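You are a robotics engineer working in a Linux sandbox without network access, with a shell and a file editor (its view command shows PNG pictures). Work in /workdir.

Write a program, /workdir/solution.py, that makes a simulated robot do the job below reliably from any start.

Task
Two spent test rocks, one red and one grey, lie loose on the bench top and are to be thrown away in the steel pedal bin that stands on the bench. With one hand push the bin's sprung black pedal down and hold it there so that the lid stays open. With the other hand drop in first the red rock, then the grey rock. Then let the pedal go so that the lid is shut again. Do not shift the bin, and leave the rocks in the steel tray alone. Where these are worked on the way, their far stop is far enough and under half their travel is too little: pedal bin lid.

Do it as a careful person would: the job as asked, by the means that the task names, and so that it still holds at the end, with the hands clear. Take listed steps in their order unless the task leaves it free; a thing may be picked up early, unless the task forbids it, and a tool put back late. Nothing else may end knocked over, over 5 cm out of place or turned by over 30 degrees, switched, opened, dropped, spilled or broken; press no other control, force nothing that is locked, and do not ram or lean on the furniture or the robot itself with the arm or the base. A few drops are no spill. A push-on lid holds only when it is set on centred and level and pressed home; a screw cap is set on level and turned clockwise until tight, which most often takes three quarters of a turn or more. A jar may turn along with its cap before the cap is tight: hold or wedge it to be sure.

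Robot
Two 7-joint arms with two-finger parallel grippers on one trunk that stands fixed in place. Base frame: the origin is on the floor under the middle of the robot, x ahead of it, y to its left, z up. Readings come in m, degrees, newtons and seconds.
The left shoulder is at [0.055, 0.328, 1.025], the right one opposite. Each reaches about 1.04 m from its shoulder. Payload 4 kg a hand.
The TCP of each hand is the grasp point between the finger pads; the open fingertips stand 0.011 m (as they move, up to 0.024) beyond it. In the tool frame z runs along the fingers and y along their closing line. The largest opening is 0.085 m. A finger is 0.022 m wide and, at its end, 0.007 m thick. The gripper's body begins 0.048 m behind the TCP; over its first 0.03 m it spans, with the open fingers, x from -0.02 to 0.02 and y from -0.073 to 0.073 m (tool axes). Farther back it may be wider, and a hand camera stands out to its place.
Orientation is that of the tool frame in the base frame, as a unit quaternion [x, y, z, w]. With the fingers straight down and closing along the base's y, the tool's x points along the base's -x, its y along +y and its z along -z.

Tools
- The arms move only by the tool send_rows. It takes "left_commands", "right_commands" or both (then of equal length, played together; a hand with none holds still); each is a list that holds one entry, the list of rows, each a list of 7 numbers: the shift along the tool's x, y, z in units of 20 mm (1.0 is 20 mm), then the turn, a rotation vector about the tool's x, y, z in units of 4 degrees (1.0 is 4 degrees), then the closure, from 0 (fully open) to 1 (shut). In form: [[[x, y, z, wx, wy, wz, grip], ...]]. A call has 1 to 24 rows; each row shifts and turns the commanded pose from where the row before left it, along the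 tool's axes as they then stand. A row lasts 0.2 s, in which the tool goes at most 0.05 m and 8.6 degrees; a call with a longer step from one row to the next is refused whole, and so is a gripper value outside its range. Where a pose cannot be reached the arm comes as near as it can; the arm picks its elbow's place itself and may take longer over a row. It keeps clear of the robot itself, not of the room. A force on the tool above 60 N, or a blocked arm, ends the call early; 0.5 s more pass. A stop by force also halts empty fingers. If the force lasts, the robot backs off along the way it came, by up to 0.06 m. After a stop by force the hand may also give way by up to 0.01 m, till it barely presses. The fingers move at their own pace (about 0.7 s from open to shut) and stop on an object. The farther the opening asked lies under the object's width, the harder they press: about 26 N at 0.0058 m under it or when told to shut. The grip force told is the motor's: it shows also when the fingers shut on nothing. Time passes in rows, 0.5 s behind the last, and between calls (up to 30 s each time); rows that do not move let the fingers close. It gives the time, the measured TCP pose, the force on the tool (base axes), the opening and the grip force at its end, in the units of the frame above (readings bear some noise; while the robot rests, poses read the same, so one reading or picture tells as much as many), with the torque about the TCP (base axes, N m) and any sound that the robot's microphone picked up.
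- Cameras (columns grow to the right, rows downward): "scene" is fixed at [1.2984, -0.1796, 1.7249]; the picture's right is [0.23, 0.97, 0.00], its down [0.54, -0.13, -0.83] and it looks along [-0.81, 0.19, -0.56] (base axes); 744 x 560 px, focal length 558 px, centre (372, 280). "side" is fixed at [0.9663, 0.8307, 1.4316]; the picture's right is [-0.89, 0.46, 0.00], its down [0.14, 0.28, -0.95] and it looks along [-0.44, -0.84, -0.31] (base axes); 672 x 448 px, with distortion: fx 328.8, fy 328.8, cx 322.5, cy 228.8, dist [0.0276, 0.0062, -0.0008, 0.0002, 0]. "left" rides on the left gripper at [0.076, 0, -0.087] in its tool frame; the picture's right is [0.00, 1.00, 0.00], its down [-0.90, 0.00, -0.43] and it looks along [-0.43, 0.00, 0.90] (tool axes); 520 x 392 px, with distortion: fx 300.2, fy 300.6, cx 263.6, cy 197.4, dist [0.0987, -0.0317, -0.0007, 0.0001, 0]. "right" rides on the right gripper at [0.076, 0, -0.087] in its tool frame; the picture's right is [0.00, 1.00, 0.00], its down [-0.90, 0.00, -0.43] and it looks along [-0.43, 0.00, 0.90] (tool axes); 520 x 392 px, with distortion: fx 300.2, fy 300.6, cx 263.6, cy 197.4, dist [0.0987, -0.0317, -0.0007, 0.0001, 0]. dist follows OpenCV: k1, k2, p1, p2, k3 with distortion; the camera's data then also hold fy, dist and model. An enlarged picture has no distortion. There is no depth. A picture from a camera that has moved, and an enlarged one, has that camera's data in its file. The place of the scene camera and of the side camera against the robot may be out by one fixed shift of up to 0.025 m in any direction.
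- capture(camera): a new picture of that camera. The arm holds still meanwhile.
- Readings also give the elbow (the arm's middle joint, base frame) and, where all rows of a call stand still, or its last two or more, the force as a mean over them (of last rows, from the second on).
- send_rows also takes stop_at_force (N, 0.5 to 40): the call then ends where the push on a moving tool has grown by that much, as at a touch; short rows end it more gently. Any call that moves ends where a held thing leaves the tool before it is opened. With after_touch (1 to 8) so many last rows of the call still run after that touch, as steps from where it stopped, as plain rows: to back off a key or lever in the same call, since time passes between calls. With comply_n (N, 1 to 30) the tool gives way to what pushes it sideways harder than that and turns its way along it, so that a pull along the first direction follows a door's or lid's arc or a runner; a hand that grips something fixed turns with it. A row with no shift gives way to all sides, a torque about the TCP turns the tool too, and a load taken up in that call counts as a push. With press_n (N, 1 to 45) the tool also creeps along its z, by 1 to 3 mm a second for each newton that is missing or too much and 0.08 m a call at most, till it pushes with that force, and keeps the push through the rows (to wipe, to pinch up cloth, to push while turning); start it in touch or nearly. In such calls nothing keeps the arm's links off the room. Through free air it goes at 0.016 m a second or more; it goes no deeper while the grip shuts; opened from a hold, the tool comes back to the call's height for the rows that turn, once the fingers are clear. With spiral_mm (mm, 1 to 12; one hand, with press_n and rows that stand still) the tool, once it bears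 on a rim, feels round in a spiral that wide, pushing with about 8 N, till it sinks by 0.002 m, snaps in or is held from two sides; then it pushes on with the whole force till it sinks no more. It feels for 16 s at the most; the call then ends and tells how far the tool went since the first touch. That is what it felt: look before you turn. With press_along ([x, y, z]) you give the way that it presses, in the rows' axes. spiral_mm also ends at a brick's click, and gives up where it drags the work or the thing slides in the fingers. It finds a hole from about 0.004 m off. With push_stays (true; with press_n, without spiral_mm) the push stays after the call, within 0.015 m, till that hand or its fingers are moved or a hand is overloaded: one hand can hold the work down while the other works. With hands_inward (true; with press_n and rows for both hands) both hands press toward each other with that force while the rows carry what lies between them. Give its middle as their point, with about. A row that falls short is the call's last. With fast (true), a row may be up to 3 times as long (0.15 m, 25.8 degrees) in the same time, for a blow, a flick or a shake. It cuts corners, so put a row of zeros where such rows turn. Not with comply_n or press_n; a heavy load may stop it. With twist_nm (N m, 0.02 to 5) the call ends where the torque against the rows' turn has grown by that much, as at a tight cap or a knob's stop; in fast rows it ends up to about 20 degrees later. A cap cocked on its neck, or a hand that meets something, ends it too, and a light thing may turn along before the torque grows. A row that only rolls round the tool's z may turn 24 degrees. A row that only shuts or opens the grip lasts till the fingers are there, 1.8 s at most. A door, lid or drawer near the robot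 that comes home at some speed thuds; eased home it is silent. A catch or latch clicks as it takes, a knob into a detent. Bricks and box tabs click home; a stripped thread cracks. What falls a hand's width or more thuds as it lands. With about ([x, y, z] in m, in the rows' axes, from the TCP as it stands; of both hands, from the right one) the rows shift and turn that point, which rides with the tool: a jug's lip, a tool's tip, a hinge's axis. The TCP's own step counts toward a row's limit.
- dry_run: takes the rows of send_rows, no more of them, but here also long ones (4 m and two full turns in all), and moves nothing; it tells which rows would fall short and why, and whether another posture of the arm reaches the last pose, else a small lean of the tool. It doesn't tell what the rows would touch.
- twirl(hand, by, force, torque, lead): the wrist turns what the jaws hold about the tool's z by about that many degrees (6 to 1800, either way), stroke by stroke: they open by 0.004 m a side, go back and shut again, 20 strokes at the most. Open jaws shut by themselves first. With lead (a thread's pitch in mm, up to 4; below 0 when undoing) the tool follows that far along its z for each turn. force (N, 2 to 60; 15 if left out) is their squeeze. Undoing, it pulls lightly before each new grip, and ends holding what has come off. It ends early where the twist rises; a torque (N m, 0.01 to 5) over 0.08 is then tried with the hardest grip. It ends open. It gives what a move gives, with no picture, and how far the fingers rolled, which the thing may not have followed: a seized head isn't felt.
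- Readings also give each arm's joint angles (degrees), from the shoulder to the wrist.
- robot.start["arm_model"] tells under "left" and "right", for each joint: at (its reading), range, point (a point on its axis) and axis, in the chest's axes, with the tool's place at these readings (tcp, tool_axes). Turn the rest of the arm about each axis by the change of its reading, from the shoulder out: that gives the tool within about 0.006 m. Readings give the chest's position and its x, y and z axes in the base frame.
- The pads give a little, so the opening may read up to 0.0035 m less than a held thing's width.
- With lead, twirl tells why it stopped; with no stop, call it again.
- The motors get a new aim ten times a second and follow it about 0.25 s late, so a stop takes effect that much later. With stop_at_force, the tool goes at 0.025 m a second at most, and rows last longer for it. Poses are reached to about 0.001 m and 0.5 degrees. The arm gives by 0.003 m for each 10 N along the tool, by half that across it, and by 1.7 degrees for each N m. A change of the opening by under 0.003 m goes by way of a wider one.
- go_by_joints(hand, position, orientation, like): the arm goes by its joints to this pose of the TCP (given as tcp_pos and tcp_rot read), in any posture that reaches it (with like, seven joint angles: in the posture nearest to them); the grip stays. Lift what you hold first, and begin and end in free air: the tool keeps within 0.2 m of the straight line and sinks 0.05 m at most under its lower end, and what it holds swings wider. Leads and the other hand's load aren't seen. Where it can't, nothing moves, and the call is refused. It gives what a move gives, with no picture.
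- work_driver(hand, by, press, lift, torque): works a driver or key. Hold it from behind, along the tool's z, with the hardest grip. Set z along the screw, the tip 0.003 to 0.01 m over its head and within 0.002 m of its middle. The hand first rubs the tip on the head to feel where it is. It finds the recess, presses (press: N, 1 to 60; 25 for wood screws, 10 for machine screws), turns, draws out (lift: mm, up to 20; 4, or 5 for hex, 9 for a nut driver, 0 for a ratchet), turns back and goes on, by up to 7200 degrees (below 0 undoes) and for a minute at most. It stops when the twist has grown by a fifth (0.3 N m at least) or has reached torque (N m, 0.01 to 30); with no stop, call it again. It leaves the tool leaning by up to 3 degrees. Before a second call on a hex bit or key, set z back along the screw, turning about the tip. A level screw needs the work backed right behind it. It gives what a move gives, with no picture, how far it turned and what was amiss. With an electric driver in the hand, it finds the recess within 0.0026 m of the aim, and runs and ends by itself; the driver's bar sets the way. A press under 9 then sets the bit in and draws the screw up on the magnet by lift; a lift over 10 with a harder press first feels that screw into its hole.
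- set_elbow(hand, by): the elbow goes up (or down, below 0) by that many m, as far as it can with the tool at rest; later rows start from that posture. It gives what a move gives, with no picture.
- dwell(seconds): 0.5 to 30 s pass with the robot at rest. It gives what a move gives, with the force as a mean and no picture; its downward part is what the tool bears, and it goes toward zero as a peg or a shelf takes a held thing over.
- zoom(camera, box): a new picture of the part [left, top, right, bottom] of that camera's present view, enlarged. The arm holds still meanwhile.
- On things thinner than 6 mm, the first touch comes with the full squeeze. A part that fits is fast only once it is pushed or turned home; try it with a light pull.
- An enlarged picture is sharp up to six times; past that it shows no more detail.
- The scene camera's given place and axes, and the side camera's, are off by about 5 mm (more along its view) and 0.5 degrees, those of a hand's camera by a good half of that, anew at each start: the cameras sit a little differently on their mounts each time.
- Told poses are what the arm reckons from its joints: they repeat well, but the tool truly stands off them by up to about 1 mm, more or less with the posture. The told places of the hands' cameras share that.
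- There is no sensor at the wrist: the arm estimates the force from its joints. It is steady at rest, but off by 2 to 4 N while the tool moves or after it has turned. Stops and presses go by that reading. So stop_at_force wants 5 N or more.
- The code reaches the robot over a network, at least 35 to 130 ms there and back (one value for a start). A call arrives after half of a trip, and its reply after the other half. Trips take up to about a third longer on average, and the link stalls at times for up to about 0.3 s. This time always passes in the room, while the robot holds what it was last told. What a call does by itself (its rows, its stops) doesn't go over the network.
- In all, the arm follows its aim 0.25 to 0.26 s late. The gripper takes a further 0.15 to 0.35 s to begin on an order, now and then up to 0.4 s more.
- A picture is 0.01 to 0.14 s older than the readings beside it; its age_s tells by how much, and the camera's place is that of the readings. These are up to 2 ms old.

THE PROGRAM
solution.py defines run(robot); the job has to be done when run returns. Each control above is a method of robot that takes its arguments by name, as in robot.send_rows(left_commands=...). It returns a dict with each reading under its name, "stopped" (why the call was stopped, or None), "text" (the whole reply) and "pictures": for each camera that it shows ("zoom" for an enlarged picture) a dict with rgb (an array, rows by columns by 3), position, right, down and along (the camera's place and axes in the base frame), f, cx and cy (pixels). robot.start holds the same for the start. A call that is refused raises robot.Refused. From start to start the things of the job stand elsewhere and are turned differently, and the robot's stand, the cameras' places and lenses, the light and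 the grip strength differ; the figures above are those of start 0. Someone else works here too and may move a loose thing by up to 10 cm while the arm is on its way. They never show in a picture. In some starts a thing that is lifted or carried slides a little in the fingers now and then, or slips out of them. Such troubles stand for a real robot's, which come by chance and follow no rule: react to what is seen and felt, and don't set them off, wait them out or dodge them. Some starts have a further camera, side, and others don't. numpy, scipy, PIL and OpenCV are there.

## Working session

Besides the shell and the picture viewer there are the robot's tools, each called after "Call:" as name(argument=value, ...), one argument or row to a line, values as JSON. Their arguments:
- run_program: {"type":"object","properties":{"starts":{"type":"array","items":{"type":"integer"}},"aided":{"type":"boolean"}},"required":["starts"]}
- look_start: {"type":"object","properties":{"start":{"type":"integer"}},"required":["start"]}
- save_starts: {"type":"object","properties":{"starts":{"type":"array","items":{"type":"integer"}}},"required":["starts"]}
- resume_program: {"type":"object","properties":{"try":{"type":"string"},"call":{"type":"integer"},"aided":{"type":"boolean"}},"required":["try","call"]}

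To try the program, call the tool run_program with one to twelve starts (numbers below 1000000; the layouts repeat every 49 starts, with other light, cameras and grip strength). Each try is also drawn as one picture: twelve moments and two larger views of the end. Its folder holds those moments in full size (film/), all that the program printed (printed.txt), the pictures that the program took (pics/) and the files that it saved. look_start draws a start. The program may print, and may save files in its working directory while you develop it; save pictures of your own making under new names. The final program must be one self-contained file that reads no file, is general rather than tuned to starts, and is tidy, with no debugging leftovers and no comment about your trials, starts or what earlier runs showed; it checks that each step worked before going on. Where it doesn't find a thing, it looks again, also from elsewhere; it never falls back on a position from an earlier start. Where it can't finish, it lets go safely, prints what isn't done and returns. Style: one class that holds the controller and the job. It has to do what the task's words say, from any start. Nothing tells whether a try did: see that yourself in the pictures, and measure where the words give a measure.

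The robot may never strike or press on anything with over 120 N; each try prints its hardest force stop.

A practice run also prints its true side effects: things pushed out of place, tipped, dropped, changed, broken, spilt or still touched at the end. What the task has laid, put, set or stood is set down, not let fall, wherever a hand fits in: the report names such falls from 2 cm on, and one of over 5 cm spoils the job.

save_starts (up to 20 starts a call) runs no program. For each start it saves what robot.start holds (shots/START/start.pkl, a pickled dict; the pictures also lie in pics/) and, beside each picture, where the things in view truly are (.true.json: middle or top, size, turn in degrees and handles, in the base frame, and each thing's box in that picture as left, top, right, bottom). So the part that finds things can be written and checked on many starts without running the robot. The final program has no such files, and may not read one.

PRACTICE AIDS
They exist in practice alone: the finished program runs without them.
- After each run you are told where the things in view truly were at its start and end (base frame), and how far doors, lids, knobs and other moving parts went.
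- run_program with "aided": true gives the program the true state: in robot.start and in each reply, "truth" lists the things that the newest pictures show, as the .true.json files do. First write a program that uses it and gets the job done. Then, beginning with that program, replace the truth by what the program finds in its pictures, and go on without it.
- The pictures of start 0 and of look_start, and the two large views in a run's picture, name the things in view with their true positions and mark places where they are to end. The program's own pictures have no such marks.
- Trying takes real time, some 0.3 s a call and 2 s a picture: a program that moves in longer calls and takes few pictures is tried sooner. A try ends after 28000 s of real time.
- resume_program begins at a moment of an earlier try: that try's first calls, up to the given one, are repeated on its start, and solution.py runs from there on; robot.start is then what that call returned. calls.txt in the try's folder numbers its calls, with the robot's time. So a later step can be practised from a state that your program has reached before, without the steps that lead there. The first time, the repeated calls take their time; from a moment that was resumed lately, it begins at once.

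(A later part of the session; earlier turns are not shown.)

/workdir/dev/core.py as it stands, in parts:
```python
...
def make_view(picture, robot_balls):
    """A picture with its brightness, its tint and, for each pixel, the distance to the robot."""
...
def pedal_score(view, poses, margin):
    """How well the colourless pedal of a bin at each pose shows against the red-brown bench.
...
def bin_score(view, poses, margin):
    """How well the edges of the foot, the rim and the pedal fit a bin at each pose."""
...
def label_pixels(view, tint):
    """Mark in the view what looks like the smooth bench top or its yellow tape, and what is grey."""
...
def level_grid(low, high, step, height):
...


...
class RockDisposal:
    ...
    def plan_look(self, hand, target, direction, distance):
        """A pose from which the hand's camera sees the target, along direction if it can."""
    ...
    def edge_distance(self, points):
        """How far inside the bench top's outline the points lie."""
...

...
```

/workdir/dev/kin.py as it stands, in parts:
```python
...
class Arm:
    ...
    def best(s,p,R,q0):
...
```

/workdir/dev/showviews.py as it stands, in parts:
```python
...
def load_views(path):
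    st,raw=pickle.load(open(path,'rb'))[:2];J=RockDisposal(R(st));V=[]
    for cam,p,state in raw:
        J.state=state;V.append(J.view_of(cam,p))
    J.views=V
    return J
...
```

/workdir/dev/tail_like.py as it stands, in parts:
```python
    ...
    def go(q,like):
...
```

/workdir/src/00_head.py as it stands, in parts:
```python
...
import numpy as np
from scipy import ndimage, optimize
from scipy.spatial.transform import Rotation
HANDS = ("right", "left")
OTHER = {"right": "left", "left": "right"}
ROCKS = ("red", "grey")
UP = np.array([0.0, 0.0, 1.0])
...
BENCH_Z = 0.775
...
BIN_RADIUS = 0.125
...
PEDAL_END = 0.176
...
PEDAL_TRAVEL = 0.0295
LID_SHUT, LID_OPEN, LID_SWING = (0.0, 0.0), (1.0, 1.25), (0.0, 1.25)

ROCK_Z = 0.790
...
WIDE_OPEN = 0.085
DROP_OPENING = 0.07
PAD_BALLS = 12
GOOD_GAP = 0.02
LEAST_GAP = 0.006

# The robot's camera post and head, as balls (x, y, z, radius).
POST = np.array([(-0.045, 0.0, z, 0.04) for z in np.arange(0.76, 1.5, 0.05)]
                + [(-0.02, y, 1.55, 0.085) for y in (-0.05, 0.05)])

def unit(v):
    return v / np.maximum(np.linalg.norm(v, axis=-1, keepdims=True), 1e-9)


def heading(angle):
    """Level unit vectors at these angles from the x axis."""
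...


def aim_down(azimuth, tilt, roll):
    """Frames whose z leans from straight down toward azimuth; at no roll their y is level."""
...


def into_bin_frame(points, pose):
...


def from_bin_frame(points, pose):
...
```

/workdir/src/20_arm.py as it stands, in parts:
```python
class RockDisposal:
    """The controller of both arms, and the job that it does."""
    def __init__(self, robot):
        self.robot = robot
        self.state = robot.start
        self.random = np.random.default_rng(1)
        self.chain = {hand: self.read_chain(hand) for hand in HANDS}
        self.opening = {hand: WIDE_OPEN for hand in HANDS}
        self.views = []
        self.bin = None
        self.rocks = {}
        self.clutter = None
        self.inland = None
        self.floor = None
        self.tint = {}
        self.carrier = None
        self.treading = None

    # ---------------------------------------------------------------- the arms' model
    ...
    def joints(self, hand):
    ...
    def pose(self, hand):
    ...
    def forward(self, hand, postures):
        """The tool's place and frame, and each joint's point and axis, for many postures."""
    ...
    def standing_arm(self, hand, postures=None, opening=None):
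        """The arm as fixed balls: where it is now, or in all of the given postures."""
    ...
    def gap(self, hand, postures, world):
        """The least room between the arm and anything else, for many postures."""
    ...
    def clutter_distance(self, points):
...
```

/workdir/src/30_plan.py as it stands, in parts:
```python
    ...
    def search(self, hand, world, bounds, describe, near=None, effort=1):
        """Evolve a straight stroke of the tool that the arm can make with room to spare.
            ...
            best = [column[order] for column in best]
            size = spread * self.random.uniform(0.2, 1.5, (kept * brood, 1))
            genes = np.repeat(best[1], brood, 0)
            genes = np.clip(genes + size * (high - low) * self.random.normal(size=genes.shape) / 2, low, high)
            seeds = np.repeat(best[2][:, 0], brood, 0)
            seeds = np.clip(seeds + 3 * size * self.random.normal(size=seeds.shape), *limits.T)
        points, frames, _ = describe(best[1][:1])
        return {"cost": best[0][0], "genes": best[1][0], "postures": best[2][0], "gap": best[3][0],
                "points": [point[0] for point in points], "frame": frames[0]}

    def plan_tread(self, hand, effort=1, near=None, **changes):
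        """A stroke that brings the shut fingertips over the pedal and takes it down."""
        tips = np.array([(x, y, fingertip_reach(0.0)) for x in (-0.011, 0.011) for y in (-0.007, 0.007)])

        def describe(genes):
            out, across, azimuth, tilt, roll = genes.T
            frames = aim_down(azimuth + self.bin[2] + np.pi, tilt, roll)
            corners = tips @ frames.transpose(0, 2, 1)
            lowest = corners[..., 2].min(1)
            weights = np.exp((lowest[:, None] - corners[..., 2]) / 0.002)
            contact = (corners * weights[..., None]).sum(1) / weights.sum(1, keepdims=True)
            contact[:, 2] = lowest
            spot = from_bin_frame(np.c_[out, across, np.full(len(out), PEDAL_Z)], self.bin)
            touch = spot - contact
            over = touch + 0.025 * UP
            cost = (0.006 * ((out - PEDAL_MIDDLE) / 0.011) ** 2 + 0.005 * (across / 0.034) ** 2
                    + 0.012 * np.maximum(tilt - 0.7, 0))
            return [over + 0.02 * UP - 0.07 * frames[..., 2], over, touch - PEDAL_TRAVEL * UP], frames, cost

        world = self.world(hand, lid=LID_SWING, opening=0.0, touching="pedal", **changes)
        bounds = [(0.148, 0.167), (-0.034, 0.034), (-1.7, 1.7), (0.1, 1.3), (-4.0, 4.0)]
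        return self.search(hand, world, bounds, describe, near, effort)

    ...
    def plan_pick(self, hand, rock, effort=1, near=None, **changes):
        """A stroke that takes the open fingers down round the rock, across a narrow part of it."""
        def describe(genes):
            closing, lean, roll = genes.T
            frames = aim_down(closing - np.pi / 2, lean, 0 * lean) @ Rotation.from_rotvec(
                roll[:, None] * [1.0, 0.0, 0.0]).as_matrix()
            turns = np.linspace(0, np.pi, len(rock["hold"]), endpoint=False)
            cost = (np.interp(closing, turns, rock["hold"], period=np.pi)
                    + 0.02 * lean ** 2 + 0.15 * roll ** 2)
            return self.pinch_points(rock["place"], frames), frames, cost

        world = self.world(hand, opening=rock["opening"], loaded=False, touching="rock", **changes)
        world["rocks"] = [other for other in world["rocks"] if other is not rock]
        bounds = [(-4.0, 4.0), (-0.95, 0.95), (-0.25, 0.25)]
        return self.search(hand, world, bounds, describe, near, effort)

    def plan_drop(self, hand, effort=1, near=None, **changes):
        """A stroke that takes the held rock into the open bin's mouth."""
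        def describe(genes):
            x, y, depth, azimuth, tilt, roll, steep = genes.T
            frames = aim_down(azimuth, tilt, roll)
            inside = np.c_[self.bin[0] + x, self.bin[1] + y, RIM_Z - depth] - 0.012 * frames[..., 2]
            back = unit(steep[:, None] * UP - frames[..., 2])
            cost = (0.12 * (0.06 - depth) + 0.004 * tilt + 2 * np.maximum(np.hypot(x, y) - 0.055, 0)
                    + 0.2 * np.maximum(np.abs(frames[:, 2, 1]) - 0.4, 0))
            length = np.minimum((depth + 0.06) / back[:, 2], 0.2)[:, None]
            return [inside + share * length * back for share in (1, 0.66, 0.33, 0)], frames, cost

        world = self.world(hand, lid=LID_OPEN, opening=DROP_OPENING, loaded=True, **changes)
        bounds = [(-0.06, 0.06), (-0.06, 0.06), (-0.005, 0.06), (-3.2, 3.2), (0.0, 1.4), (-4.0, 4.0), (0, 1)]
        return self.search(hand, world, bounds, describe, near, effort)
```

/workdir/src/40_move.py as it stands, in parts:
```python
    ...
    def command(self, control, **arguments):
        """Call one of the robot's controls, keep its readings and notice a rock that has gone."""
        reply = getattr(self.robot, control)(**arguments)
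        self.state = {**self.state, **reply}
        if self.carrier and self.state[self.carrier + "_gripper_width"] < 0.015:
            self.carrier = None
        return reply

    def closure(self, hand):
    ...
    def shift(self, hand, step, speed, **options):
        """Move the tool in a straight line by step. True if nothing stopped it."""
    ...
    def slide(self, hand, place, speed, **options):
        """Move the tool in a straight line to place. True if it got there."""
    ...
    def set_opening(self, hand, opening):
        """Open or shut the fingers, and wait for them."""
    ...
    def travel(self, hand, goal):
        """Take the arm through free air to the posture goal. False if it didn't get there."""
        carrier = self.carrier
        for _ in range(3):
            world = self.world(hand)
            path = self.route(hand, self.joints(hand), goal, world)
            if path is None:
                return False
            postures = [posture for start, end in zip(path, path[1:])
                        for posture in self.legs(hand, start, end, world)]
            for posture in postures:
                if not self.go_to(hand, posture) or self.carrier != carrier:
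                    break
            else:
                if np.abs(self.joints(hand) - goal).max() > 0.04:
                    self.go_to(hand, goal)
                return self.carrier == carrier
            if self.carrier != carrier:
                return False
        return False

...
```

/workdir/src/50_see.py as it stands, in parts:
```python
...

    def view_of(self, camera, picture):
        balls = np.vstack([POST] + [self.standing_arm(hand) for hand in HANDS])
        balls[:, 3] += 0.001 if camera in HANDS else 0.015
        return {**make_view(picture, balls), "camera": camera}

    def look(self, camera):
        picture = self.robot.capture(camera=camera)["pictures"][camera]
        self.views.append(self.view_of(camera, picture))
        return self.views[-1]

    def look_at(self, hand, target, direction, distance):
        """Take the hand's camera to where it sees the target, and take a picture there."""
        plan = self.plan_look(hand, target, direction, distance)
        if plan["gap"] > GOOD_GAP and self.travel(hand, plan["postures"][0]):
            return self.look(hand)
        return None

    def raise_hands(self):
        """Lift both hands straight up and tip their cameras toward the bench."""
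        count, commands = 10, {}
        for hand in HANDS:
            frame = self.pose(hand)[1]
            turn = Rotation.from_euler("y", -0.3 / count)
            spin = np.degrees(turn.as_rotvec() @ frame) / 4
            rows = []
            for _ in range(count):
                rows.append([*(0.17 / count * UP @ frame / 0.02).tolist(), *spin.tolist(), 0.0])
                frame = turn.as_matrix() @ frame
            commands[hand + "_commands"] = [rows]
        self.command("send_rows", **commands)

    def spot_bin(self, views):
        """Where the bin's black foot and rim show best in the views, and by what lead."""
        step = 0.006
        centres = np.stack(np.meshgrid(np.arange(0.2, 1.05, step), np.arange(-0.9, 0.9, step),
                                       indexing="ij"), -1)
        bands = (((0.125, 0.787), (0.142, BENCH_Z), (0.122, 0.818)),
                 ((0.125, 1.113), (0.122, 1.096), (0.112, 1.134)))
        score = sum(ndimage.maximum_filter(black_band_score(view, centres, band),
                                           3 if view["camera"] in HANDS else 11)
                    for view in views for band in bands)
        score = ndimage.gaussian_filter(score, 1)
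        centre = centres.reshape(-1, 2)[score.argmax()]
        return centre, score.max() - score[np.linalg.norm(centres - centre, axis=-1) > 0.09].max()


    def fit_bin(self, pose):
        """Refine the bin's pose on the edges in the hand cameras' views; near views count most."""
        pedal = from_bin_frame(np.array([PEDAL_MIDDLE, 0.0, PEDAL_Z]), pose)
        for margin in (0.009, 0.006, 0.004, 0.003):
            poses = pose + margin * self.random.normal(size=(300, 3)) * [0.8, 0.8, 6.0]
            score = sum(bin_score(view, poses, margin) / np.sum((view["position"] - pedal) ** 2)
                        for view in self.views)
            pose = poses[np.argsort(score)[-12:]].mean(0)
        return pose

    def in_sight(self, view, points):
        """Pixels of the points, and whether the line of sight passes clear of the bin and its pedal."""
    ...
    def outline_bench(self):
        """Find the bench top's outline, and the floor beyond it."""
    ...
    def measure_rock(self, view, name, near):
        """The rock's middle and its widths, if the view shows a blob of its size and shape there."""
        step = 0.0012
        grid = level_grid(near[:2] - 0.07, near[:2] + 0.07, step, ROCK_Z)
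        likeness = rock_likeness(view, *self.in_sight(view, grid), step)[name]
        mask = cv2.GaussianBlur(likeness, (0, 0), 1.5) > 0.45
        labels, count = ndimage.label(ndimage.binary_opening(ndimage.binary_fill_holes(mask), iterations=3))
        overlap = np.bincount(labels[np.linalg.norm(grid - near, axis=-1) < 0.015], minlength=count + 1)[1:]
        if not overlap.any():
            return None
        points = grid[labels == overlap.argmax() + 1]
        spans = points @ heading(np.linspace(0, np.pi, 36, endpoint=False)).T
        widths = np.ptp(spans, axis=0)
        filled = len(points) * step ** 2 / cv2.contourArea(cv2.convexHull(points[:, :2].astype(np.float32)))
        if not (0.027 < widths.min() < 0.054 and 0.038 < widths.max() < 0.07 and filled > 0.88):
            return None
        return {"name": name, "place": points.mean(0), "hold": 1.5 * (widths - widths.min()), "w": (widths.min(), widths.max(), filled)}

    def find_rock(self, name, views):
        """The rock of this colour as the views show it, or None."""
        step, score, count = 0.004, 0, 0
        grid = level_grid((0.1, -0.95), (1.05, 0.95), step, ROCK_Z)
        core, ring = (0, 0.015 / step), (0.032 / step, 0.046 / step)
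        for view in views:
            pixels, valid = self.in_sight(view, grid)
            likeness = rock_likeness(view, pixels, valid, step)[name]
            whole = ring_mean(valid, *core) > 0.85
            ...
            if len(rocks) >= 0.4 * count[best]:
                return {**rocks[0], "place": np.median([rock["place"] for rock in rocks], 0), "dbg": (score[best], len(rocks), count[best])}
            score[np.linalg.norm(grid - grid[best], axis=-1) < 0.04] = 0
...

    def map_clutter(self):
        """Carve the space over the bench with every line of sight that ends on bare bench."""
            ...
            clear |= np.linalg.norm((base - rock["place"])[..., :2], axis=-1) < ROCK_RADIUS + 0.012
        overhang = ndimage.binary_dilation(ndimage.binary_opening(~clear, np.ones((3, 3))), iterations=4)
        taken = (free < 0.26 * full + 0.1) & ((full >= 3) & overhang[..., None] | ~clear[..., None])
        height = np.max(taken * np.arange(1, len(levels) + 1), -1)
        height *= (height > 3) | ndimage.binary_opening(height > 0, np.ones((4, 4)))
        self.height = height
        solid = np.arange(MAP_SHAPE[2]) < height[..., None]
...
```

Call:
run_program(
  starts=[0],
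)

```text
start 0: the program ran to its end; ended at 28 s after 16 calls; force stops 0; side effects: none; picture: runs/008_start0/film.png
truly, at the start (base frame, m): pedal bin lid middle [0.707, -0.168, 1.138], turned to -0.0 degrees (shut 0.0, open 94.0); test rock middle [0.442, 0.249, 0.789], turned 36.0 degrees; pedal bin middle [0.708, -0.168, 0.947], turned -78.0 degrees; test rock middle [0.618, 0.338, 0.789], turned 29.0 degrees; pedal middle [0.561, -0.199, 0.814], turned to -0.0 degrees (shut 0.0, open 6.0)
truly, at the end (base frame, m): pedal bin lid middle [0.707, -0.168, 1.138], turned to -0.0 degrees (shut 0.0, open 94.0); test rock middle [0.442, 0.249, 0.789], turned 36.0 degrees; pedal bin middle [0.708, -0.168, 0.947], turned -78.0 degrees; test rock middle [0.618, 0.338, 0.789], turned 29.0 degrees; soil tamper middle [0.74, 0.22, 0.842], turned -90.0 degrees
truly, parts that move: pedal bin lid turns from 0 (shut) to 94 (open) degrees: -0 at the start, -0 to -0 on the way, -0 at the end; pedal turns from 0 (shut) to 6 (open) degrees: -0 at the start, -0 to -0 on the way, -0 at the end
q [-22.5  24.8 -52.4  69.8  33.9  78.1 -98.4] 
 miss [-0.4  0.1 -0.7  0.2  0.4 -0.1 -0.2]
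q [-41.3  36.  -48.5  53.5  20.9  93.6 -73.9] 
 miss [ 0.3 -0.1  0.8 -0.1 -0.5  0.1  0.2]
q [-12.3   6.7 -67.5 110.6  56.5  71.9 -78.2] 
 miss [ 0.6 -0.2  0.8 -0.1 -0.3 -0.1  0.4]
q [ -21.5   15.9  -62.7  108.4   73.8   39.5 -102.3] 
 miss [ 2.5 -1.2  3.5 -0.  -1.3 -1.3  0.6]
  k 1 [ 0.8 -0.3  1.  -0.  -0.2 -0.1 -0. ]
  k 2 [-1.5  1.2 -3.  -0.   1.5  1.9 -0.9]
  k 4 [-3.9  3.4 -7.6 -0.1  3.7  4.8 -2. ]
q [-14.7  20.1 -81.2  85.6  46.7  82.  -77.5] 
 miss [ 1.3 -2.   4.   0.  -2.4 -1.7  1.7]
  k 1 [ 0.2 -0.4  0.6  0.1 -0.3 -0.2  0.1]
  k 2 [-0.1  1.1 -1.8  0.   1.6  1.2 -1.3]
  k 4 [-0.4  5.1 -7.6  0.   6.2  5.2 -4.7]
```

```bash
cd /workdir && python3 - <<'E'
p='src/00_head.py';s=open(p).read()
s=s.replace("LID_SHUT, LID_OPEN, LID_SWING = (0.0, 0.0), (1.0, 1.25), (0.0, 1.25)","PEDAL_FORCE = 14.0\nLID_SHUT, LID_OPEN, LID_SWING = (0.0, 0.0), (1.12, 1.22), (0.0, 1.25)")
s=s.replace("DROP_OPENING = 0.07\n","ROCK_OPENING = 0.072\n").replace("GOOD_GAP = 0.02\nLEAST_GAP = 0.006\n","GOOD_GAP = 0.015\nLEAST_GAP = 0.004\nTOUCH_FORCE = 9.0\n")
s=s.replace("from scipy import ndimage, optimize","from scipy import ndimage")
s=s.replace("# The robot's camera post","""# First looks round the bin: the hand, then the aim's offset from the bin and the slant of the
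# line of sight, both as (away from the robot, to its left).
SIGHTS = {"right": (((0.05, -0.2), (0.2, 0.3)), ((-0.2, 0.0), (0.3, 0.3))),
          "left": (((0.08, 0.22), (0.2, -0.3)), ((-0.1, 0.33), (0.0, -0.6)), ((-0.1, 0.36), (0.3, 0.3)))}

# The robot's camera post""")
s=s.replace("def unit(v):",'''class Stuck(Exception):
    """The job cannot go on; the message says why."""


def unit(v):''')
open(p,'w').write(s)

p='src/20_arm.py';s=open(p).read()
s=s.replace('''        self.carrier = None
        self.treading = None
''','''        self.lookout = {}
        self.treader = None
        self.picker = None
        self.carrier = None
        self.treading = None
        self.last_place = {}
''',1)
open(p,'w').write(s)

p='src/30_plan.py';s=open(p).read()
s=s.replace('opening=rock["opening"], loaded=False','opening=ROCK_OPENING, loaded=False').replace("DROP_OPENING","ROCK_OPENING")
s=s.replace("bounds = [(0.148, 0.167), (-0.034, 0.034), (-1.7, 1.7), (0.1, 1.3), (-4.0, 4.0)]","bounds = [(0.148, 0.169), (-0.037, 0.037), (-2.3, 2.3), (0.1, 1.4), (-4.0, 4.0)]")
s=s.replace("(0.12 * (0.06 - depth) + 0.004 * tilt + 2 * np.maximum(np.hypot(x, y) - 0.055, 0)","(0.15 * (0.05 - depth) + 0.004 * tilt + 2 * np.maximum(np.hypot(x, y) - 0.058, 0)")
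s=s.replace("length = np.minimum((depth + 0.06) / back[:, 2], 0.2)[:, None]","length = np.clip((depth + 0.06) / back[:, 2], 0.06, 0.16)[:, None]")
s=s.replace("(-0.06, 0.06), (-0.06, 0.06), (-0.005, 0.06), (-3.2, 3.2), (0.0, 1.4)","(-0.06, 0.06), (-0.06, 0.06), (-0.05, 0.05), (-3.2, 3.2), (0.0, 1.5)")
s=s.rstrip('\n')+'''

    def plan_aside(self, hand, **changes):
        """A roomy pose near the present one; a held rock stays low over the bench."""
        here = self.pose(hand)[0]

        def describe(genes):
            places, (azimuth, tilt, roll) = here + genes[:, :3], genes[:, 3:].T
            cost = 0.015 * np.linalg.norm(genes[:, :3], axis=1) + 0.004 * tilt
            if self.carrier == hand:
                cost += 0.3 * np.maximum(0.12 - self.edge_distance(places), 0) + 0.03 * places[:, 2]
            return [places], aim_down(azimuth, tilt, roll), cost

        bounds = [(-0.3, 0.3), (-0.4, 0.4), (-0.2, 0.3), (-3.2, 3.2), (0.0, 1.0), (-4.0, 4.0)]
        return self.search(hand, self.world(hand, **changes), bounds, describe)

'''
open(p,'w').write(s)

p='src/40_move.py';s=open(p).read()
a=s.index('            for posture in postures:\n')
s=s[:a]+'''            if all(self.go_to(hand, posture) and self.carrier == carrier for posture in postures):
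                return True
            if self.carrier != carrier:
                return False
        return False

    def go_to(self, hand, posture):
        """One leg by the joints. The arm has its own liking for the elbow, which is made up for."""
        places, frames, _, _ = self.forward(hand, posture[None])
        like = posture
        for _ in range(3):
            try:
                reply = self.command("go_by_joints", hand=hand, position=places[0].tolist(),
                                     orientation=Rotation.from_matrix(frames[0]).as_quat().tolist(),
                                     like=np.degrees(like).tolist())
            except self.robot.Refused:
                return False
            miss = self.joints(hand) - posture
            if reply["stopped"] or np.abs(miss).max() > 0.35:
                return False
            if np.abs(miss).max() < 0.04:
                break
            like = like - miss
        return True

'''
s=s.replace('''        if self.carrier and self.state[self.carrier + "_gripper_width"] < 0.015:
            self.carrier = None
''','''        if self.carrier and reply["stopped"]:
            self.state = {**self.state, **self.robot.dwell(seconds=1.0)}
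        if self.carrier and self.state[self.carrier + "_gripper_width"] < 0.02:
            self.opening[self.carrier], self.carrier = 0.0, None
''')
open(p,'w').write(s)

p='src/50_see.py';s=open(p).read()
a=s.index('    def view_of');b=s.index('    def spot_bin')
s=s[:a]+'''    def look(self, camera):
        picture = self.robot.capture(camera=camera)["pictures"][camera]
        balls = np.vstack([POST] + [self.standing_arm(hand) for hand in HANDS])
        balls[:, 3] += 0.001 if camera in HANDS else 0.015
        view = {**make_view(picture, balls), "camera": camera}
        if camera in self.tint:
            label_pixels(view, self.tint[camera])
        return view

    def look_at(self, hands, target, direction, distance):
        """Take the best placed of these hands' cameras to where it sees the target, and look."""
        plans = {hand: self.plan_look(hand, target, direction, distance) for hand in hands}
        hand = min(hands, key=lambda hand: plans[hand]["cost"])
        if plans[hand]["gap"] > 0.02 and self.travel(hand, plans[hand]["postures"][0]):
            return [self.look(hand)]
        return []

    def lift_cameras(self, rise, turn):
        """Lift both hands straight up and turn them by a rotation vector in the base frame."""
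        count, commands = 10, {}
        for hand in HANDS:
            frame, step = self.pose(hand)[1], np.array(turn) / count
            rows = []
            for _ in range(count):
                rows.append([*(rise / count * UP @ frame / 0.02).tolist(),
                             *(np.degrees(step @ frame) / 4).tolist(), self.closure(hand)])
                frame = Rotation.from_rotvec(step).as_matrix() @ frame
            commands[hand + "_commands"] = [rows]
        self.command("send_rows", **commands)

    def go_to_lookout(self, *hands):
        """Take the hands back to where they first looked from. False if one didn't get there."""
        return all([np.abs(self.joints(hand) - self.lookout[hand]).max() < 0.1
                    or self.travel(hand, self.lookout[hand]) for hand in hands])

'''+s[b:]
s=s.replace('''    def fit_bin(self, pose):''','''    def turn_bin(self, centre):
        """The pose near the centre at which the bin's pedal shows best."""
        offsets = np.linspace(-0.012, 0.012, 5)
        poses = np.stack(np.meshgrid(centre[0] + offsets, centre[1] + offsets,
                                     np.radians(np.arange(-180, 180, 4))), -1).reshape(-1, 3)
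        return poses[sum(bin_score(view, poses, 0.009) for view in self.views).argmax()]

    def fit_bin(self, pose):''')
s=s.replace(', "w": (widths.min(), widths.max(), filled)','').replace(', "dbg": (score[best], len(rocks), count[best])','').replace('{"name": name, "place"','{"place"')
s=s.replace('''        overhang = ndimage.binary_dilation(ndimage.binary_opening(~clear, np.ones((3, 3))), iterations=4)
        taken = (free < 0.26 * full + 0.1) & ((full >= 3) & overhang[..., None] | ~clear[..., None])
''','''        footprint = ndimage.binary_opening(~clear, np.ones((4, 4)))
        overhang = ndimage.binary_dilation(footprint, iterations=4)
        taken = (free < 0.26 * full + 0.1) & ((full >= 3) & overhang[..., None] | footprint[..., None])
''').replace('''        height *= (height > 3) | ndimage.binary_opening(height > 0, np.ones((4, 4)))
''','')
s+='''
    def find_bin(self):
        """Find the bin from afar, then look round it until its pedal has been seen from close by."""
        views = [self.look(camera) for camera in self.robot.start["pictures"]]
        for swivel in (0.5, -1.0, 0.5, None):
            centre, lead = self.spot_bin(views)
            if lead > 1.0:
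                break
            if swivel is None:
                raise Stuck("the bin was not found")
            self.lift_cameras(0.01, swivel * UP)
            views += [self.look(hand) for hand in HANDS]
        self.views = [view for view in views if view["camera"] in HANDS]
        self.bin = np.r_[centre, np.pi]
        foot, away = np.r_[centre, BENCH_Z], unit(np.r_[centre, 0.0])
        axes = np.array([away, np.cross(UP, away)])
        for hand in HANDS:
            self.go_to_lookout(OTHER[hand])
            for offset, slant in SIGHTS[hand]:
                self.views += self.look_at([hand], foot + offset @ axes, slant @ axes - UP, 0.53)
        ring = np.c_[np.tile(centre, (24, 1)), np.radians(np.arange(0, 360, 15))]
        for attempt in range(6):
            self.bin = self.fit_bin(self.turn_bin(centre))
            match = max(pedal_score(view, self.bin[None], 0.006)[0][0] for view in self.views)
            if attempt and match > 0.7:
                return
            cover = sum(pedal_score(view, ring, 0.006)[1] for view in self.views)
            outward = heading(self.bin[2] if attempt % 2 == 0 and match > 0.4 else ring[cover.argmin(), 2])
            self.views += self.look_at(HANDS, foot + PEDAL_END * outward, -0.5 * outward - UP, 0.42)
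        raise Stuck("the pedal was not found")

    def search_for(self, name, hands):
        """Look for a rock where it was last, then over all of the bench within reach."""
        around = self.last_place.get(name, np.r_[self.bin[:2], ROCK_Z]) * [1, 1, 0] + ROCK_Z * UP
        spots = level_grid((0.2, -0.9), (1.0, 0.9), 0.04, ROCK_Z).reshape(-1, 3)
        spots = spots[(self.edge_distance(spots) > 0) & (self.clutter_distance(spots + 0.2 * UP) > 0)
                      & (np.linalg.norm((spots - self.bin)[:, :2], axis=1) > BIN_RADIUS + 0.02)]
        effort, views = np.linalg.norm(spots - around, axis=1), []
        for _ in range(10):
            spot = spots[effort.argmin()]
            effort += 0.25 * (np.linalg.norm(spots - spot, axis=1) < 0.08)
            for view in self.look_at(hands, spot, 0.35 * unit(np.r_[self.bin[:2], ROCK_Z] - spot) - UP, 0.45):
                effort += 0.4 * self.in_sight(view, spots)[1]
                views.append(view)
                rock = self.find_rock(name, views[-1:])
                if rock:
                    self.rocks[name] = rock
                    return views
        return []

    def survey(self):
        """Find the bin and both rocks, and map what else stands on the bench."""
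        self.clutter = None
        self.find_bin()
        self.outline_bench()
        self.rocks = {name: rock for name in ROCKS if (rock := self.find_rock(name, self.views))}
        for name in ROCKS:
            if name not in self.rocks:
                self.views += self.search_for(name, HANDS)
            if name not in self.rocks:
                raise Stuck(f"the {name} rock was not found")
        self.map_clutter()

'''
open(p,'w').write(s)
E
cat > src/90_job.py <<'E'
    # ---------------------------------------------------------------- the pedal

    def best_of(self, planner, *arguments, **changes):
        """The planner's best stroke, searched for harder while it is cramped."""
        plans = []
        for effort in (1, 2, 4):
            plans.append(planner(*arguments, effort=effort, **changes))
            if plans[-1]["gap"] >= GOOD_GAP:
                break
        return min(plans, key=lambda plan: plan["cost"])

    def tread_options(self, hand, rocks):
        """Strokes for this hand on the pedal, each with the work that it leaves to the other."""
        other = OTHER[hand]

        def work(arm):
            return [self.best_of(self.plan_drop, other, arm=arm)] + [
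                self.best_of(self.plan_pick, other, rock, arm=arm, lid=LID_OPEN, rocks=[]) for rock in rocks]

        arm = self.standing_arm(other)[-5:]
        for _ in range(2):
            tread = self.best_of(self.plan_tread, hand, arm=arm, rocks=rocks)
            if tread["gap"] < LEAST_GAP:
                return
            plans = [tread] + work(self.standing_arm(hand, tread["postures"][-1], 0.0))
            yield hand, tread, sum(plan["cost"] for plan in plans), min(plan["gap"] for plan in plans)
            postures = np.vstack([plan["postures"][[0, -1]] for plan in work(self.standing_arm(hand)[-5:])])
            arm = self.standing_arm(other, postures, ROCK_OPENING)

    def choose_tread(self, hands, rocks):
        """The hand and the stroke for the pedal that leave most room to fetch and drop these rocks."""
        options = []
        for option in (option for hand in hands for option in self.tread_options(hand, rocks)):
            options.append(option)
            if option[3] >= GOOD_GAP:
                break
        options = [option for option in options if option[3] >= LEAST_GAP]
        return min(options, key=lambda option: option[2])[:2] if options else (None, None)

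    def step_aside(self, hand, **changes):
        """Move the hand out of the way, if it is near to what the changes bring."""
        if self.gap(hand, self.joints(hand)[None], self.world(hand, **changes))[0] > 0.04:
            return True
        plan = self.plan_aside(hand, **changes)
        return plan["gap"] > GOOD_GAP and self.travel(hand, plan["postures"][0])

    def pedal_is_down(self, bottom):
        """Press on in small steps until the pedal bears on its stop, at the height it should."""
        hand = self.treader
        for _ in range(9):
            height = self.pose(hand)[0][2] - bottom[2]
            if height < -0.006 or self.state[hand + "_ft_force"][2] > PEDAL_FORCE and height < 0.005:
                return height >= -0.006
            if self.state[hand + "_ft_force"][2] > 2.5 * PEDAL_FORCE or not self.shift(hand, -0.002 * UP, 0.01):
                break
        return False

    def tread(self, plan):
        """Push the pedal down with the shut fingers and hold it there. False if that didn't work."""
        hand = self.treader
        self.set_opening(hand, 0.0)
        way = np.vstack([np.linspace(self.joints(hand), plan["postures"][0], 4), plan["postures"][-1]])
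        if not (self.step_aside(self.picker, arm=self.standing_arm(hand, way), lid=LID_SWING)
                and self.travel(hand, plan["postures"][0])):
            return False
        spot = into_bin_frame(plan["points"][-1], plan["bin"])
        self.views.append(self.look(hand))
        self.bin = self.fit_bin(self.bin)
        offset = from_bin_frame(spot, self.bin) - plan["points"][-1]
        self.treading = start, over, bottom = [point + offset for point in plan["points"]]
        if (self.slide(hand, over, 0.025, stop_at_force=TOUCH_FORCE)
                and self.shift(hand, bottom - over, 0.015, stop_at_force=2.2 * PEDAL_FORCE)
                and self.pedal_is_down(bottom)):
            return True
        self.let_pedal_go()
        return False

    def let_pedal_go(self):
        """Ease the pedal up so that the lid comes home softly, and draw the hand back."""
        hand, (start, over, bottom) = self.treader, self.treading
        self.step_aside(self.picker, lid=LID_SWING)
        rise = bottom[2] + PEDAL_TRAVEL - self.pose(hand)[0][2]
        for length, speed in ((rise - 0.006, 0.015), (min(rise, 0) + 0.02, 0.005)):
            if length > 0:
                self.shift(hand, length * UP, speed)
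        self.treading = None
        self.slide(hand, over, 0.05)
        self.slide(hand, start, 0.08)

    # ---------------------------------------------------------------- the rocks

    def fetch(self, name):
        """Pick a rock up off the bench. False if it can't be found or got at as things stand."""
        hand = self.picker
        for _ in range(7):
            self.set_opening(hand, ROCK_OPENING)
            if name not in self.rocks and not self.search_for(name, [hand]):
                return False
            plan = self.best_of(self.plan_pick, hand, self.rocks[name])
            if plan["gap"] < LEAST_GAP or not self.travel(hand, plan["postures"][0]):
                return False
            if self.pinch(name, plan):
                return True
        return False

    def pinch(self, name, plan):
        """Go down on the rock, looking on the way whether it still lies there, grip it and lift it."""
        hand, planned = self.picker, self.rocks.pop(name)
        self.last_place[name] = planned["place"]
        for point in plan["points"][1:]:
            rock = self.find_rock(name, [self.look(hand)])
            offset = np.full(3, np.inf) if rock is None else rock["place"] - planned["place"]
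            if np.linalg.norm(offset) > 0.016 or not self.slide(hand, point + offset, 0.025,
                                                                stop_at_force=TOUCH_FORCE):
                break
        else:
            if self.set_opening(hand, 0.0) > 0.025:
                self.carrier = hand
            else:
                self.set_opening(hand, ROCK_OPENING)
        self.slide(hand, plan["points"][0], 0.06)
        if rock and not self.carrier:
            self.rocks[name] = rock
        return self.carrier == hand

    def drop(self, name):
        """Carry the held rock into the bin's mouth and let it go. False if it didn't go in."""
        hand = self.picker
        plan = self.best_of(self.plan_drop, hand)
        if plan["gap"] < LEAST_GAP:
            raise Stuck("the bin's mouth is out of reach")
        entered = self.travel(hand, plan["postures"][0])
        if entered:
            self.look(hand)
            if not self.pedal_is_down(self.treading[-1]):
                self.let_pedal_go()
                return False
            if self.slide(hand, plan["points"][-1], 0.025, stop_at_force=TOUCH_FORCE):
                self.carrier = None
                self.set_opening(hand, ROCK_OPENING)
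        place = self.last_place[name] = self.pose(hand)[0]
        if entered:
            self.slide(hand, plan["points"][0], 0.06)
            self.look(hand)
        return not self.carrier and np.linalg.norm(place[:2] - self.bin[:2]) < 0.075

    def dispose(self, name, plan):
        """Get one rock into the bin. It is picked up first only where the treading arm would bar it."""
        later = ROCKS[ROCKS.index(name) + 1:]
        early = plan is not None and self.barred(name, plan)
        for _ in range(8):
            if not self.treading and (self.carrier or not early):
                if plan is None:
                    _, plan = self.choose_tread([self.treader], [self.rocks[other] for other in later])
                if plan is None:
                    raise Stuck("the pedal is out of reach")
                self.tread(plan)
                plan = None
            elif self.carrier:
                if self.drop(name):
                    return
            elif not self.fetch(name):
                if not self.treading:
                    raise Stuck(f"the {name} rock could not be picked up")
                self.let_pedal_go()
                self.go_to_lookout(self.treader)
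                early = True
        raise Stuck(f"the {name} rock did not go in after several attempts")

    def barred(self, name, plan):
        """Whether this stroke on the pedal and the picking of this rock get in each other's way."""
        world = self.world(self.treader, arm=POST, lid=LID_SWING, opening=0.0, touching="pedal")
        if self.gap(self.treader, plan["postures"], world).min() < min(plan["gap"], GOOD_GAP) - 0.001:
            return True
        arm = self.standing_arm(self.treader, plan["postures"][-1], 0.0)
        return self.plan_pick(self.picker, self.rocks[name], arm=arm, lid=LID_OPEN)["gap"] < GOOD_GAP

    # ---------------------------------------------------------------- the job

    def do_job(self):
        self.lift_cameras(0.17, (0.0, -0.3, 0.0))
        self.lookout = {hand: self.joints(hand) for hand in HANDS}
        try:
            self.survey()
            self.treader, plan = self.choose_tread(HANDS, [self.rocks[name] for name in ROCKS[1:]])
            if plan is None:
                raise Stuck("the pedal is out of reach")
            self.picker = OTHER[self.treader]
            for name in ROCKS:
                self.dispose(name, plan)
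                plan = None
        except Stuck as reason:
            print("Not done:", reason)
        if self.treading:
            self.let_pedal_go()
        self.go_to_lookout(*HANDS)
        self.look("scene")


def run(robot):
    RockDisposal(robot).do_job()
E
sed -i 's/"points": \[point\[0\] for point in points\], "frame": frames\[0\]}/"points": [point[0] for point in points], "frame": frames[0], "bin": self.bin}/' src/30_plan.py
cat > dev/tail_log.py <<'E'
import pickle, time, traceback, sys
LOG=open('log.txt','w')
def fmt(x):
    if isinstance(x,dict):
        if 'gap' in x: return 'gap %.3f cost %.3f genes %s'%(x['gap'],x['cost'],np.round(x['genes'],3).tolist())
        if 'place' in x: return 'rock %s'%np.round(x['place'][:2],3).tolist()
        return 'view' if 'rgb' in x else 'dict'
    if isinstance(x,np.ndarray): return str(np.round(x,3).tolist()) if x.size<8 else 'arr'
    if isinstance(x,(list,tuple)): return '['+', '.join(fmt(y) for y in x[:6])+']'
    if isinstance(x,float): return '%.3f'%x
    return str(x)
class Dev(RockDisposal):
    depth=0;calls=0
    def note(self,*a): print('%6.1f %3d'%(self.state['t'],self.calls),'  '*self.depth+' '.join(map(str,a)),file=LOG,flush=True)
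    def command(self,control,**k):
        r=super().command(control,**k);self.calls+=1
        extra=[l for l in r['text'].split('\n') if 'heard' in l]
        if r['stopped'] or extra:
            self.note('!!',control,r['stopped'],extra,[(np.round(r[h+'_tcp_pos'],3).tolist(),r[h+'_ft_force'],r[h+'_gripper_width']) for h in HANDS])
            if r['stopped']: print('STOP t=%.0f'%r['t'],str(r['stopped'])[:90])
        return r
    def look(self,camera):
        v=super().look(camera);self.calls+=1
        self.raw.append((camera,{k:v[k] for k in('rgb','position','right','down','along','f','fy','cx','cy','dist')},{k:x for k,x in self.state.items() if k not in('pictures','text','arm_model','truth')}))
        self.note('look',camera,'#%d'%(len(self.raw)-1));return v
def wrap(name):
    f=getattr(Dev,name)
    def g(self,*a,**k):
        big=name in('survey','find_bin','tread','fetch','pinch','drop','let_pedal_go','search_for','choose_tread','dispose','step_aside')
        if big: self.note('>',name,*[fmt(x) for x in a if isinstance(x,str)])
        self.depth+=big
        try: r=f(self,*a,**k)
        finally: self.depth-=big
        if name not in('slide','travel','go_to') or not r: self.note(name,*[fmt(x) for x in a if isinstance(x,str)],k.get('effort',''),'->',fmt(r))
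        if name=='pedal_is_down': self.note('  height %.4f'%(self.pose(self.treader)[0][2]-a[0][2]),self.state[self.treader+'_ft_force'])
        return r
    setattr(Dev,name,g)
for n in 'survey find_bin spot_bin fit_bin find_rock tread fetch pinch drop let_pedal_go search_for choose_tread dispose step_aside plan_tread plan_pick plan_drop plan_aside barred pedal_is_down slide travel go_to set_opening'.split(): wrap(n)
def run(robot):
    J=Dev(robot);J.raw=[]
    try: J.do_job()
    finally: pickle.dump((robot.start,J.raw),open('views.pkl','wb'))
E
python3 dev/build.py dev/tail_log.py && python3 -c "import solution" && sed -i 's/J.state=state;V.append(J.view_of(cam,p))/J.state=state;J.robot.capture=lambda camera,p=p:{"pictures":{camera:p}};V.append(J.look(cam))/' dev/showviews.py
```

```text
(no output)
```

Call:
run_program(
  starts=[0,1,3,5],
)

```text
start 0: the program ran to its end; ended at 192 s after 113 calls; force stops 0; side effects: none; picture: runs/009_start0/film.png
truly, at the start (base frame, m): pedal bin lid middle [0.707, -0.168, 1.138], turned to -0.0 degrees (shut 0.0, open 94.0); test rock middle [0.442, 0.249, 0.789], turned 36.0 degrees; pedal bin middle [0.708, -0.168, 0.947], turned -78.0 degrees; test rock middle [0.618, 0.338, 0.789], turned 29.0 degrees; pedal middle [0.561, -0.199, 0.814], turned to -0.0 degrees (shut 0.0, open 6.0)
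truly, at the end (base frame, m): pedal bin lid middle [0.707, -0.168, 1.138], turned to -0.0 degrees (shut 0.0, open 94.0); test rock middle [0.692, -0.243, 0.807], turned 36.0 degrees; pedal bin middle [0.708, -0.168, 0.947], turned -78.0 degrees; test rock middle [0.773, -0.214, 0.813], turned -39.0 degrees
truly, parts that move: pedal bin lid turns from 0 (shut) to 94 (open) degrees: -0 at the start, -0 to 68.2 on the way, -0 at the end; pedal turns from 0 (shut) to 6 (open) degrees: -0 at the start, -0 to 6.5 on the way, -0 at the end; bench scale tare button slides from 0 (shut) to 2 (open) mm: -0 at the start, -0 to -0 on the way, -0 at the end

start 1: the program ran to its end; ended at 205 s after 127 calls; force stops 0; side effects: none; picture: runs/009_start1/film.png
truly, at the start (base frame, m): pedal bin lid middle [0.623, -0.213, 1.138], turned to -0.0 degrees (shut 0.0, open 94.0); test rock middle [0.424, 0.084, 0.789], turned 139.0 degrees; pedal bin middle [0.624, -0.212, 0.947], turned -43.0 degrees; test rock middle [0.497, 0.236, 0.789], turned 153.0 degrees; pedal middle [0.521, -0.321, 0.814], turned to -0.0 degrees (shut 0.0, open 6.0)
truly, at the end (base frame, m): pedal bin lid middle [0.624, -0.213, 1.138], turned to -0.0 degrees (shut 0.0, open 94.0); test rock middle [0.7, -0.262, 0.813], turned 114.0 degrees; pedal bin middle [0.624, -0.212, 0.947], turned -43.0 degrees; test rock middle [0.605, -0.307, 0.815], turned -160.0 degrees
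truly, parts that move: pedal bin lid turns from 0 (shut) to 94 (open) degrees: -0 at the start, -0 to 68.2 on the way, -0 at the end; pedal turns from 0 (shut) to 6 (open) degrees: -0 at the start, -0 to 6.5 on the way, -0 at the end; bench scale tare button slides from 0 (shut) to 2 (open) mm: -0 at the start, -0 to -0 on the way, -0 at the end

start 3: the program ran to its end; ended at 266 s after 161 calls; force stops 0; side effects: none; picture: runs/009_start3/film.png
truly, at the start (base frame, m): pedal bin lid middle [0.67, -0.345, 1.138], turned to -0.0 degrees (shut 0.0, open 94.0); test rock middle [0.512, -0.169, 0.789], turned -53.0 degrees; pedal bin middle [0.67, -0.344, 0.947], turned 0.0 degrees; test rock middle [0.648, 0.009, 0.789], turned 154.0 degrees
truly, at the end (base frame, m): pedal bin lid middle [0.669, -0.346, 1.139], turned to -0.0 degrees (shut 0.0, open 94.0); test rock middle [0.586, -0.294, 0.816], turned 13.0 degrees; pedal bin middle [0.67, -0.345, 0.948], turned 0.0 degrees; test rock middle [0.61, -0.416, 0.821], turned -149.0 degrees
truly, parts that move: pedal bin lid turns from 0 (shut) to 94 (open) degrees: -0 at the start, -0 to 68.2 on the way, -0 at the end; pedal turns from 0 (shut) to 6 (open) degrees: -0 at the start, -0 to 6.5 on the way, -0 at the end; bench scale tare button slides from 0 (shut) to 2 (open) mm: -0 at the start, -0 to -0 on the way, -0 at the end
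STOP t=99 stopped in row 5 (left hand): the held thing left the tool; the commanded pose is now the

start 5: the program ran to its end; ended at 204 s after 121 calls; force stops 0; side effects: none; picture: runs/009_start5/film.png
truly, at the start (base frame, m): pedal bin lid middle [0.731, -0.041, 1.138], turned to -0.0 degrees (shut 0.0, open 94.0); test rock middle [0.563, 0.178, 0.789], turned 158.0 degrees; pedal bin middle [0.731, -0.042, 0.947], turned -166.0 degrees; test rock middle [0.587, 0.452, 0.789], turned -57.0 degrees
truly, at the end (base frame, m): pedal bin lid middle [0.731, -0.041, 1.138], turned to -0.0 degrees (shut 0.0, open 94.0); test rock middle [0.707, 0.014, 0.813], turned 175.0 degrees; pedal bin middle [0.731, -0.042, 0.947], turned -166.0 degrees; test rock middle [0.711, -0.132, 0.812], turned -4.0 degrees
truly, parts that move: pedal bin lid turns from 0 (shut) to 94 (open) degrees: -0 at the start, -0 to 68.2 on the way, -0 at the end; pedal turns from 0 (shut) to 6 (open) degrees: -0 at the start, -0 to 6.5 on the way, -0 at the end; bench scale tare button slides from 0 (shut) to 2 (open) mm: -0 at the start, -0 to -0 on the way, -0 at the end
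```

```bash
cd /workdir && cut -c1-210 runs/009_start3/log.txt; ls runs/009_start3 runs/009_start3/pics | head -60
```

```text
   2.7   1 > survey
   2.7   1   > find_bin
   2.7   2     look scene #0
   2.7   3     look right #1
   2.7   4     look left #2
   2.7   5     look side #3
   2.7   5     spot_bin  -> [[0.674, -0.342], 3.5407763]
  13.0  13     look right #4
  16.3  15     look right #5
  33.6  25     look left #6
  37.4  29     look left #7
  44.5  34     look left #8
  44.5  34     fit_bin  -> [0.675, -0.343, -1.59]
  57.7  43     look right #9
  57.7  43     fit_bin  -> [0.673, -0.342, -1.581]
  57.7  43   find_bin  -> None
  57.7  43   find_rock red  -> rock [0.512, -0.173]
  57.7  43   find_rock grey  -> rock [0.649, 0.005]
  57.7  43 survey  -> None
  57.7  43 > choose_tread
  57.7  43   plan_tread right 1 -> gap 0.025 cost 0.014 genes [0.163, 0.0, -0.909, 0.704, -1.777]
  57.7  43   plan_drop left 1 -> gap 0.004 cost 0.054 genes [-0.029, -0.02, -0.026, -0.25, 1.249, 3.067, 0.364]
  57.7  43   plan_drop left 2 -> gap 0.017 cost 0.038 genes [-0.048, -0.028, -0.024, -0.242, 1.241, 3.017, 0.632]
  57.7  43   plan_pick left 1 -> gap 0.046 cost 0.007 genes [3.666, -0.367, 0.04]
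  57.7  43 choose_tread  -> [right, gap 0.025 cost 0.014 genes [0.163, 0.0, -0.909, 0.704, -1.777]]
  57.7  43 > dispose red
  57.7  43   plan_pick left  -> gap 0.053 cost 0.006 genes [-3.142, -0.221, 0.043]
  57.7  43   barred red  -> False
  57.7  43   > tread
  66.4  44     set_opening right  -> 0.000
  66.4  44     > step_aside left
  66.4  44     step_aside left  -> True
  71.6  49     look right #10
  71.6  49     fit_bin  -> [0.671, -0.34, -1.574]
  80.7  51     !! send_rows None ['heard: click'] [([0.668, -0.512, 0.821], [-3.9, 0.4, 11.8], 0.0), ([0.609, -0.007, 1.175], [0.4, -1.5, 1.2], 0.0853)]
  85.2  57     pedal_is_down  -> True
  85.2  57       height -0.0022 [-5.2, 0.8, 15.5]
  85.2  57   tread  -> True
  85.2  57   > fetch red
  87.1  58     set_opening left  -> 0.072
  87.1  58     plan_pick left 1 -> gap 0.051 cost 0.006 genes [3.143, -0.222, 0.045]
  89.5  59     > pinch red
  89.5  60       look left #11
  89.5  60       find_rock red  -> rock [0.512, -0.173]
  92.6  62       look left #12
  92.6  62       find_rock red  -> rock [0.512, -0.172]
  97.8  64       set_opening left  -> 0.035
 100.7  65       !! send_rows stopped in row 5 (left hand): the held thing left the tool; the commanded pose is now the measured one [] [([0.668, -0.511, 0.813], [-1.1, -1.0, 3.0], 0.0), ([0.51, -0.161, 0.84], 
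 100.7  65       slide left  -> False
 100.7  65     pinch red  -> False
 102.9  66     set_opening left  -> 0.073
 102.9  66     plan_pick left 1 -> gap 0.054 cost 0.004 genes [-3.142, -0.242, 0.056]
 104.4  67     > pinch red
 104.4  68       look left #13
 104.4  68       find_rock red  -> rock [0.507, -0.167]
 107.5  70       look left #14
 107.5  70       find_rock red  -> rock [0.507, -0.166]
 112.2  72       set_opening left  -> 0.044
 114.8  73     pinch red  -> True
 114.8  73   fetch red  -> True
 114.8  73   > drop red
 114.8  73     plan_drop left 1 -> gap 0.015 cost 0.039 genes [-0.05, -0.019, -0.023, -0.222, 1.222, -3.332, 0.454]
 114.8  73     plan_drop left 2 -> gap 0.014 cost 0.040 genes [-0.045, 0.001, -0.027, -0.099, 1.343, 3.01, 0.348]
 114.8  73     plan_drop left 4 -> gap 0.013 cost 0.038 genes [-0.044, -0.025, -0.014, -0.257, 1.216, -3.277, 0.628]
 133.8  84     look left #15
 137.6  89     pedal_is_down  -> True
 137.6  89       height -0.0022 [-5.0, -0.3, 16.8]
 142.7  91     !! send_rows None ['heard: thud'] [([0.668, -0.511, 0.812], [-4.5, -0.2, 16.4], 0.0), ([0.616, -0.362, 1.139], [-0.6, -1.0, 0.9], 0.0724)]
 142.7  91     set_opening left  -> 0.072
 145.2  93     look left #16
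 145.2  93   drop red  -> True
 145.2  93 dispose red  -> None
 145.2  93 > dispose grey
 145.2  93   > fetch grey
 146.7  94     set_opening left  -> 0.072
 146.7  94     plan_pick left 1 -> gap 0.051 cost 0.010 genes [-2.618, -0.409, 0.046]
 171.4 108     > pinch grey
 171.4 109       look left #17
 171.4 109       find_rock grey  -> rock [0.65, 0.006]
 174.5 111       look left #18
 174.5 111       find_rock grey  -> rock [0.65, 0.006]
 179.4 113       set_opening left  -> 0.040
 181.9 114     pinch grey  -> True
 181.9 114   fetch grey  -> True
 181.9 114   > drop grey
 181.9 114     plan_drop left 1 -> gap 0.006 cost 0.048 genes [-0.044, -0.01, -0.006, -0.248, 1.098, 3.093, 0.206]
 181.9 114     plan_drop left 2 -> gap 0.019 cost 0.036 genes [-0.047, -0.03, -0.033, -0.249, 1.291, 2.932, 0.529]
 194.8 119     go_to left  -> False
 200.3 124     look left #19
 200.3 124     pedal_is_down  -> True
 200.3 124       height -0.0023 [-3.9, 0.4, 16.7]
 205.5 126     !! send_rows None ['heard: thud'] [([0.67, -0.511, 0.812], [-0.5, 1.7, 16.8], 0.0), ([0.614, -0.366, 1.155], [1.3, -0.8, -0.4], 0.0716)]
 205.5 126     set_opening left  -> 0.072
 207.4 128     look left #20
 207.4 128   drop grey  -> True
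 207.4 128 dispose grey  -> None
 207.4 128 > let_pedal_go
 207.4 128   > step_aside left
 207.4 128     plan_aside left  -> gap 0.087 cost 0.007 genes [-0.091, 0.219, -0.169, -1.073, 0.1, 1.404]
 229.9 139   step_aside left  -> True
 236.8 141   !! send_rows None ['heard: thud'] [([0.668, -0.511, 0.847], [0.6, 0.0, -0.5], 0.0), ([0.477, -0.136, 1.026], [-1.5, -0.8, 1.7], 0.0716)]
 239.9 143 let_pedal_go  -> None
 266.0 160 look scene #21
runs/009_start3:
calls.txt
film
film.png
log.txt
pics
printed.txt
solution.py
views.pkl

runs/009_start3/pics:
000_left.json
000_left.png
000_right.json
000_right.png
000_scene.json
000_scene.png
000_side.json
000_side.png
002_scene.json
002_scene.png
003_right.json
003_right.png
004_left.json
004_left.png
005_side.json
005_side.png
015_right.json
015_right.png
017_right.json
017_right.png
030_left.json
030_left.png
034_left.json
034_left.png
040_left.json
040_left.png
051_right.json
051_right.png
059_right.json
059_right.png
072_left.json
072_left.png
075_left.json
075_left.png
084_left.json
084_left.png
086_left.json
086_left.png
103_left.json
103_left.png
114_left.json
114_left.png
133_left.json
133_left.png
135_left.json
135_left.png
150_left.json
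150_left.png
155_left.json
```

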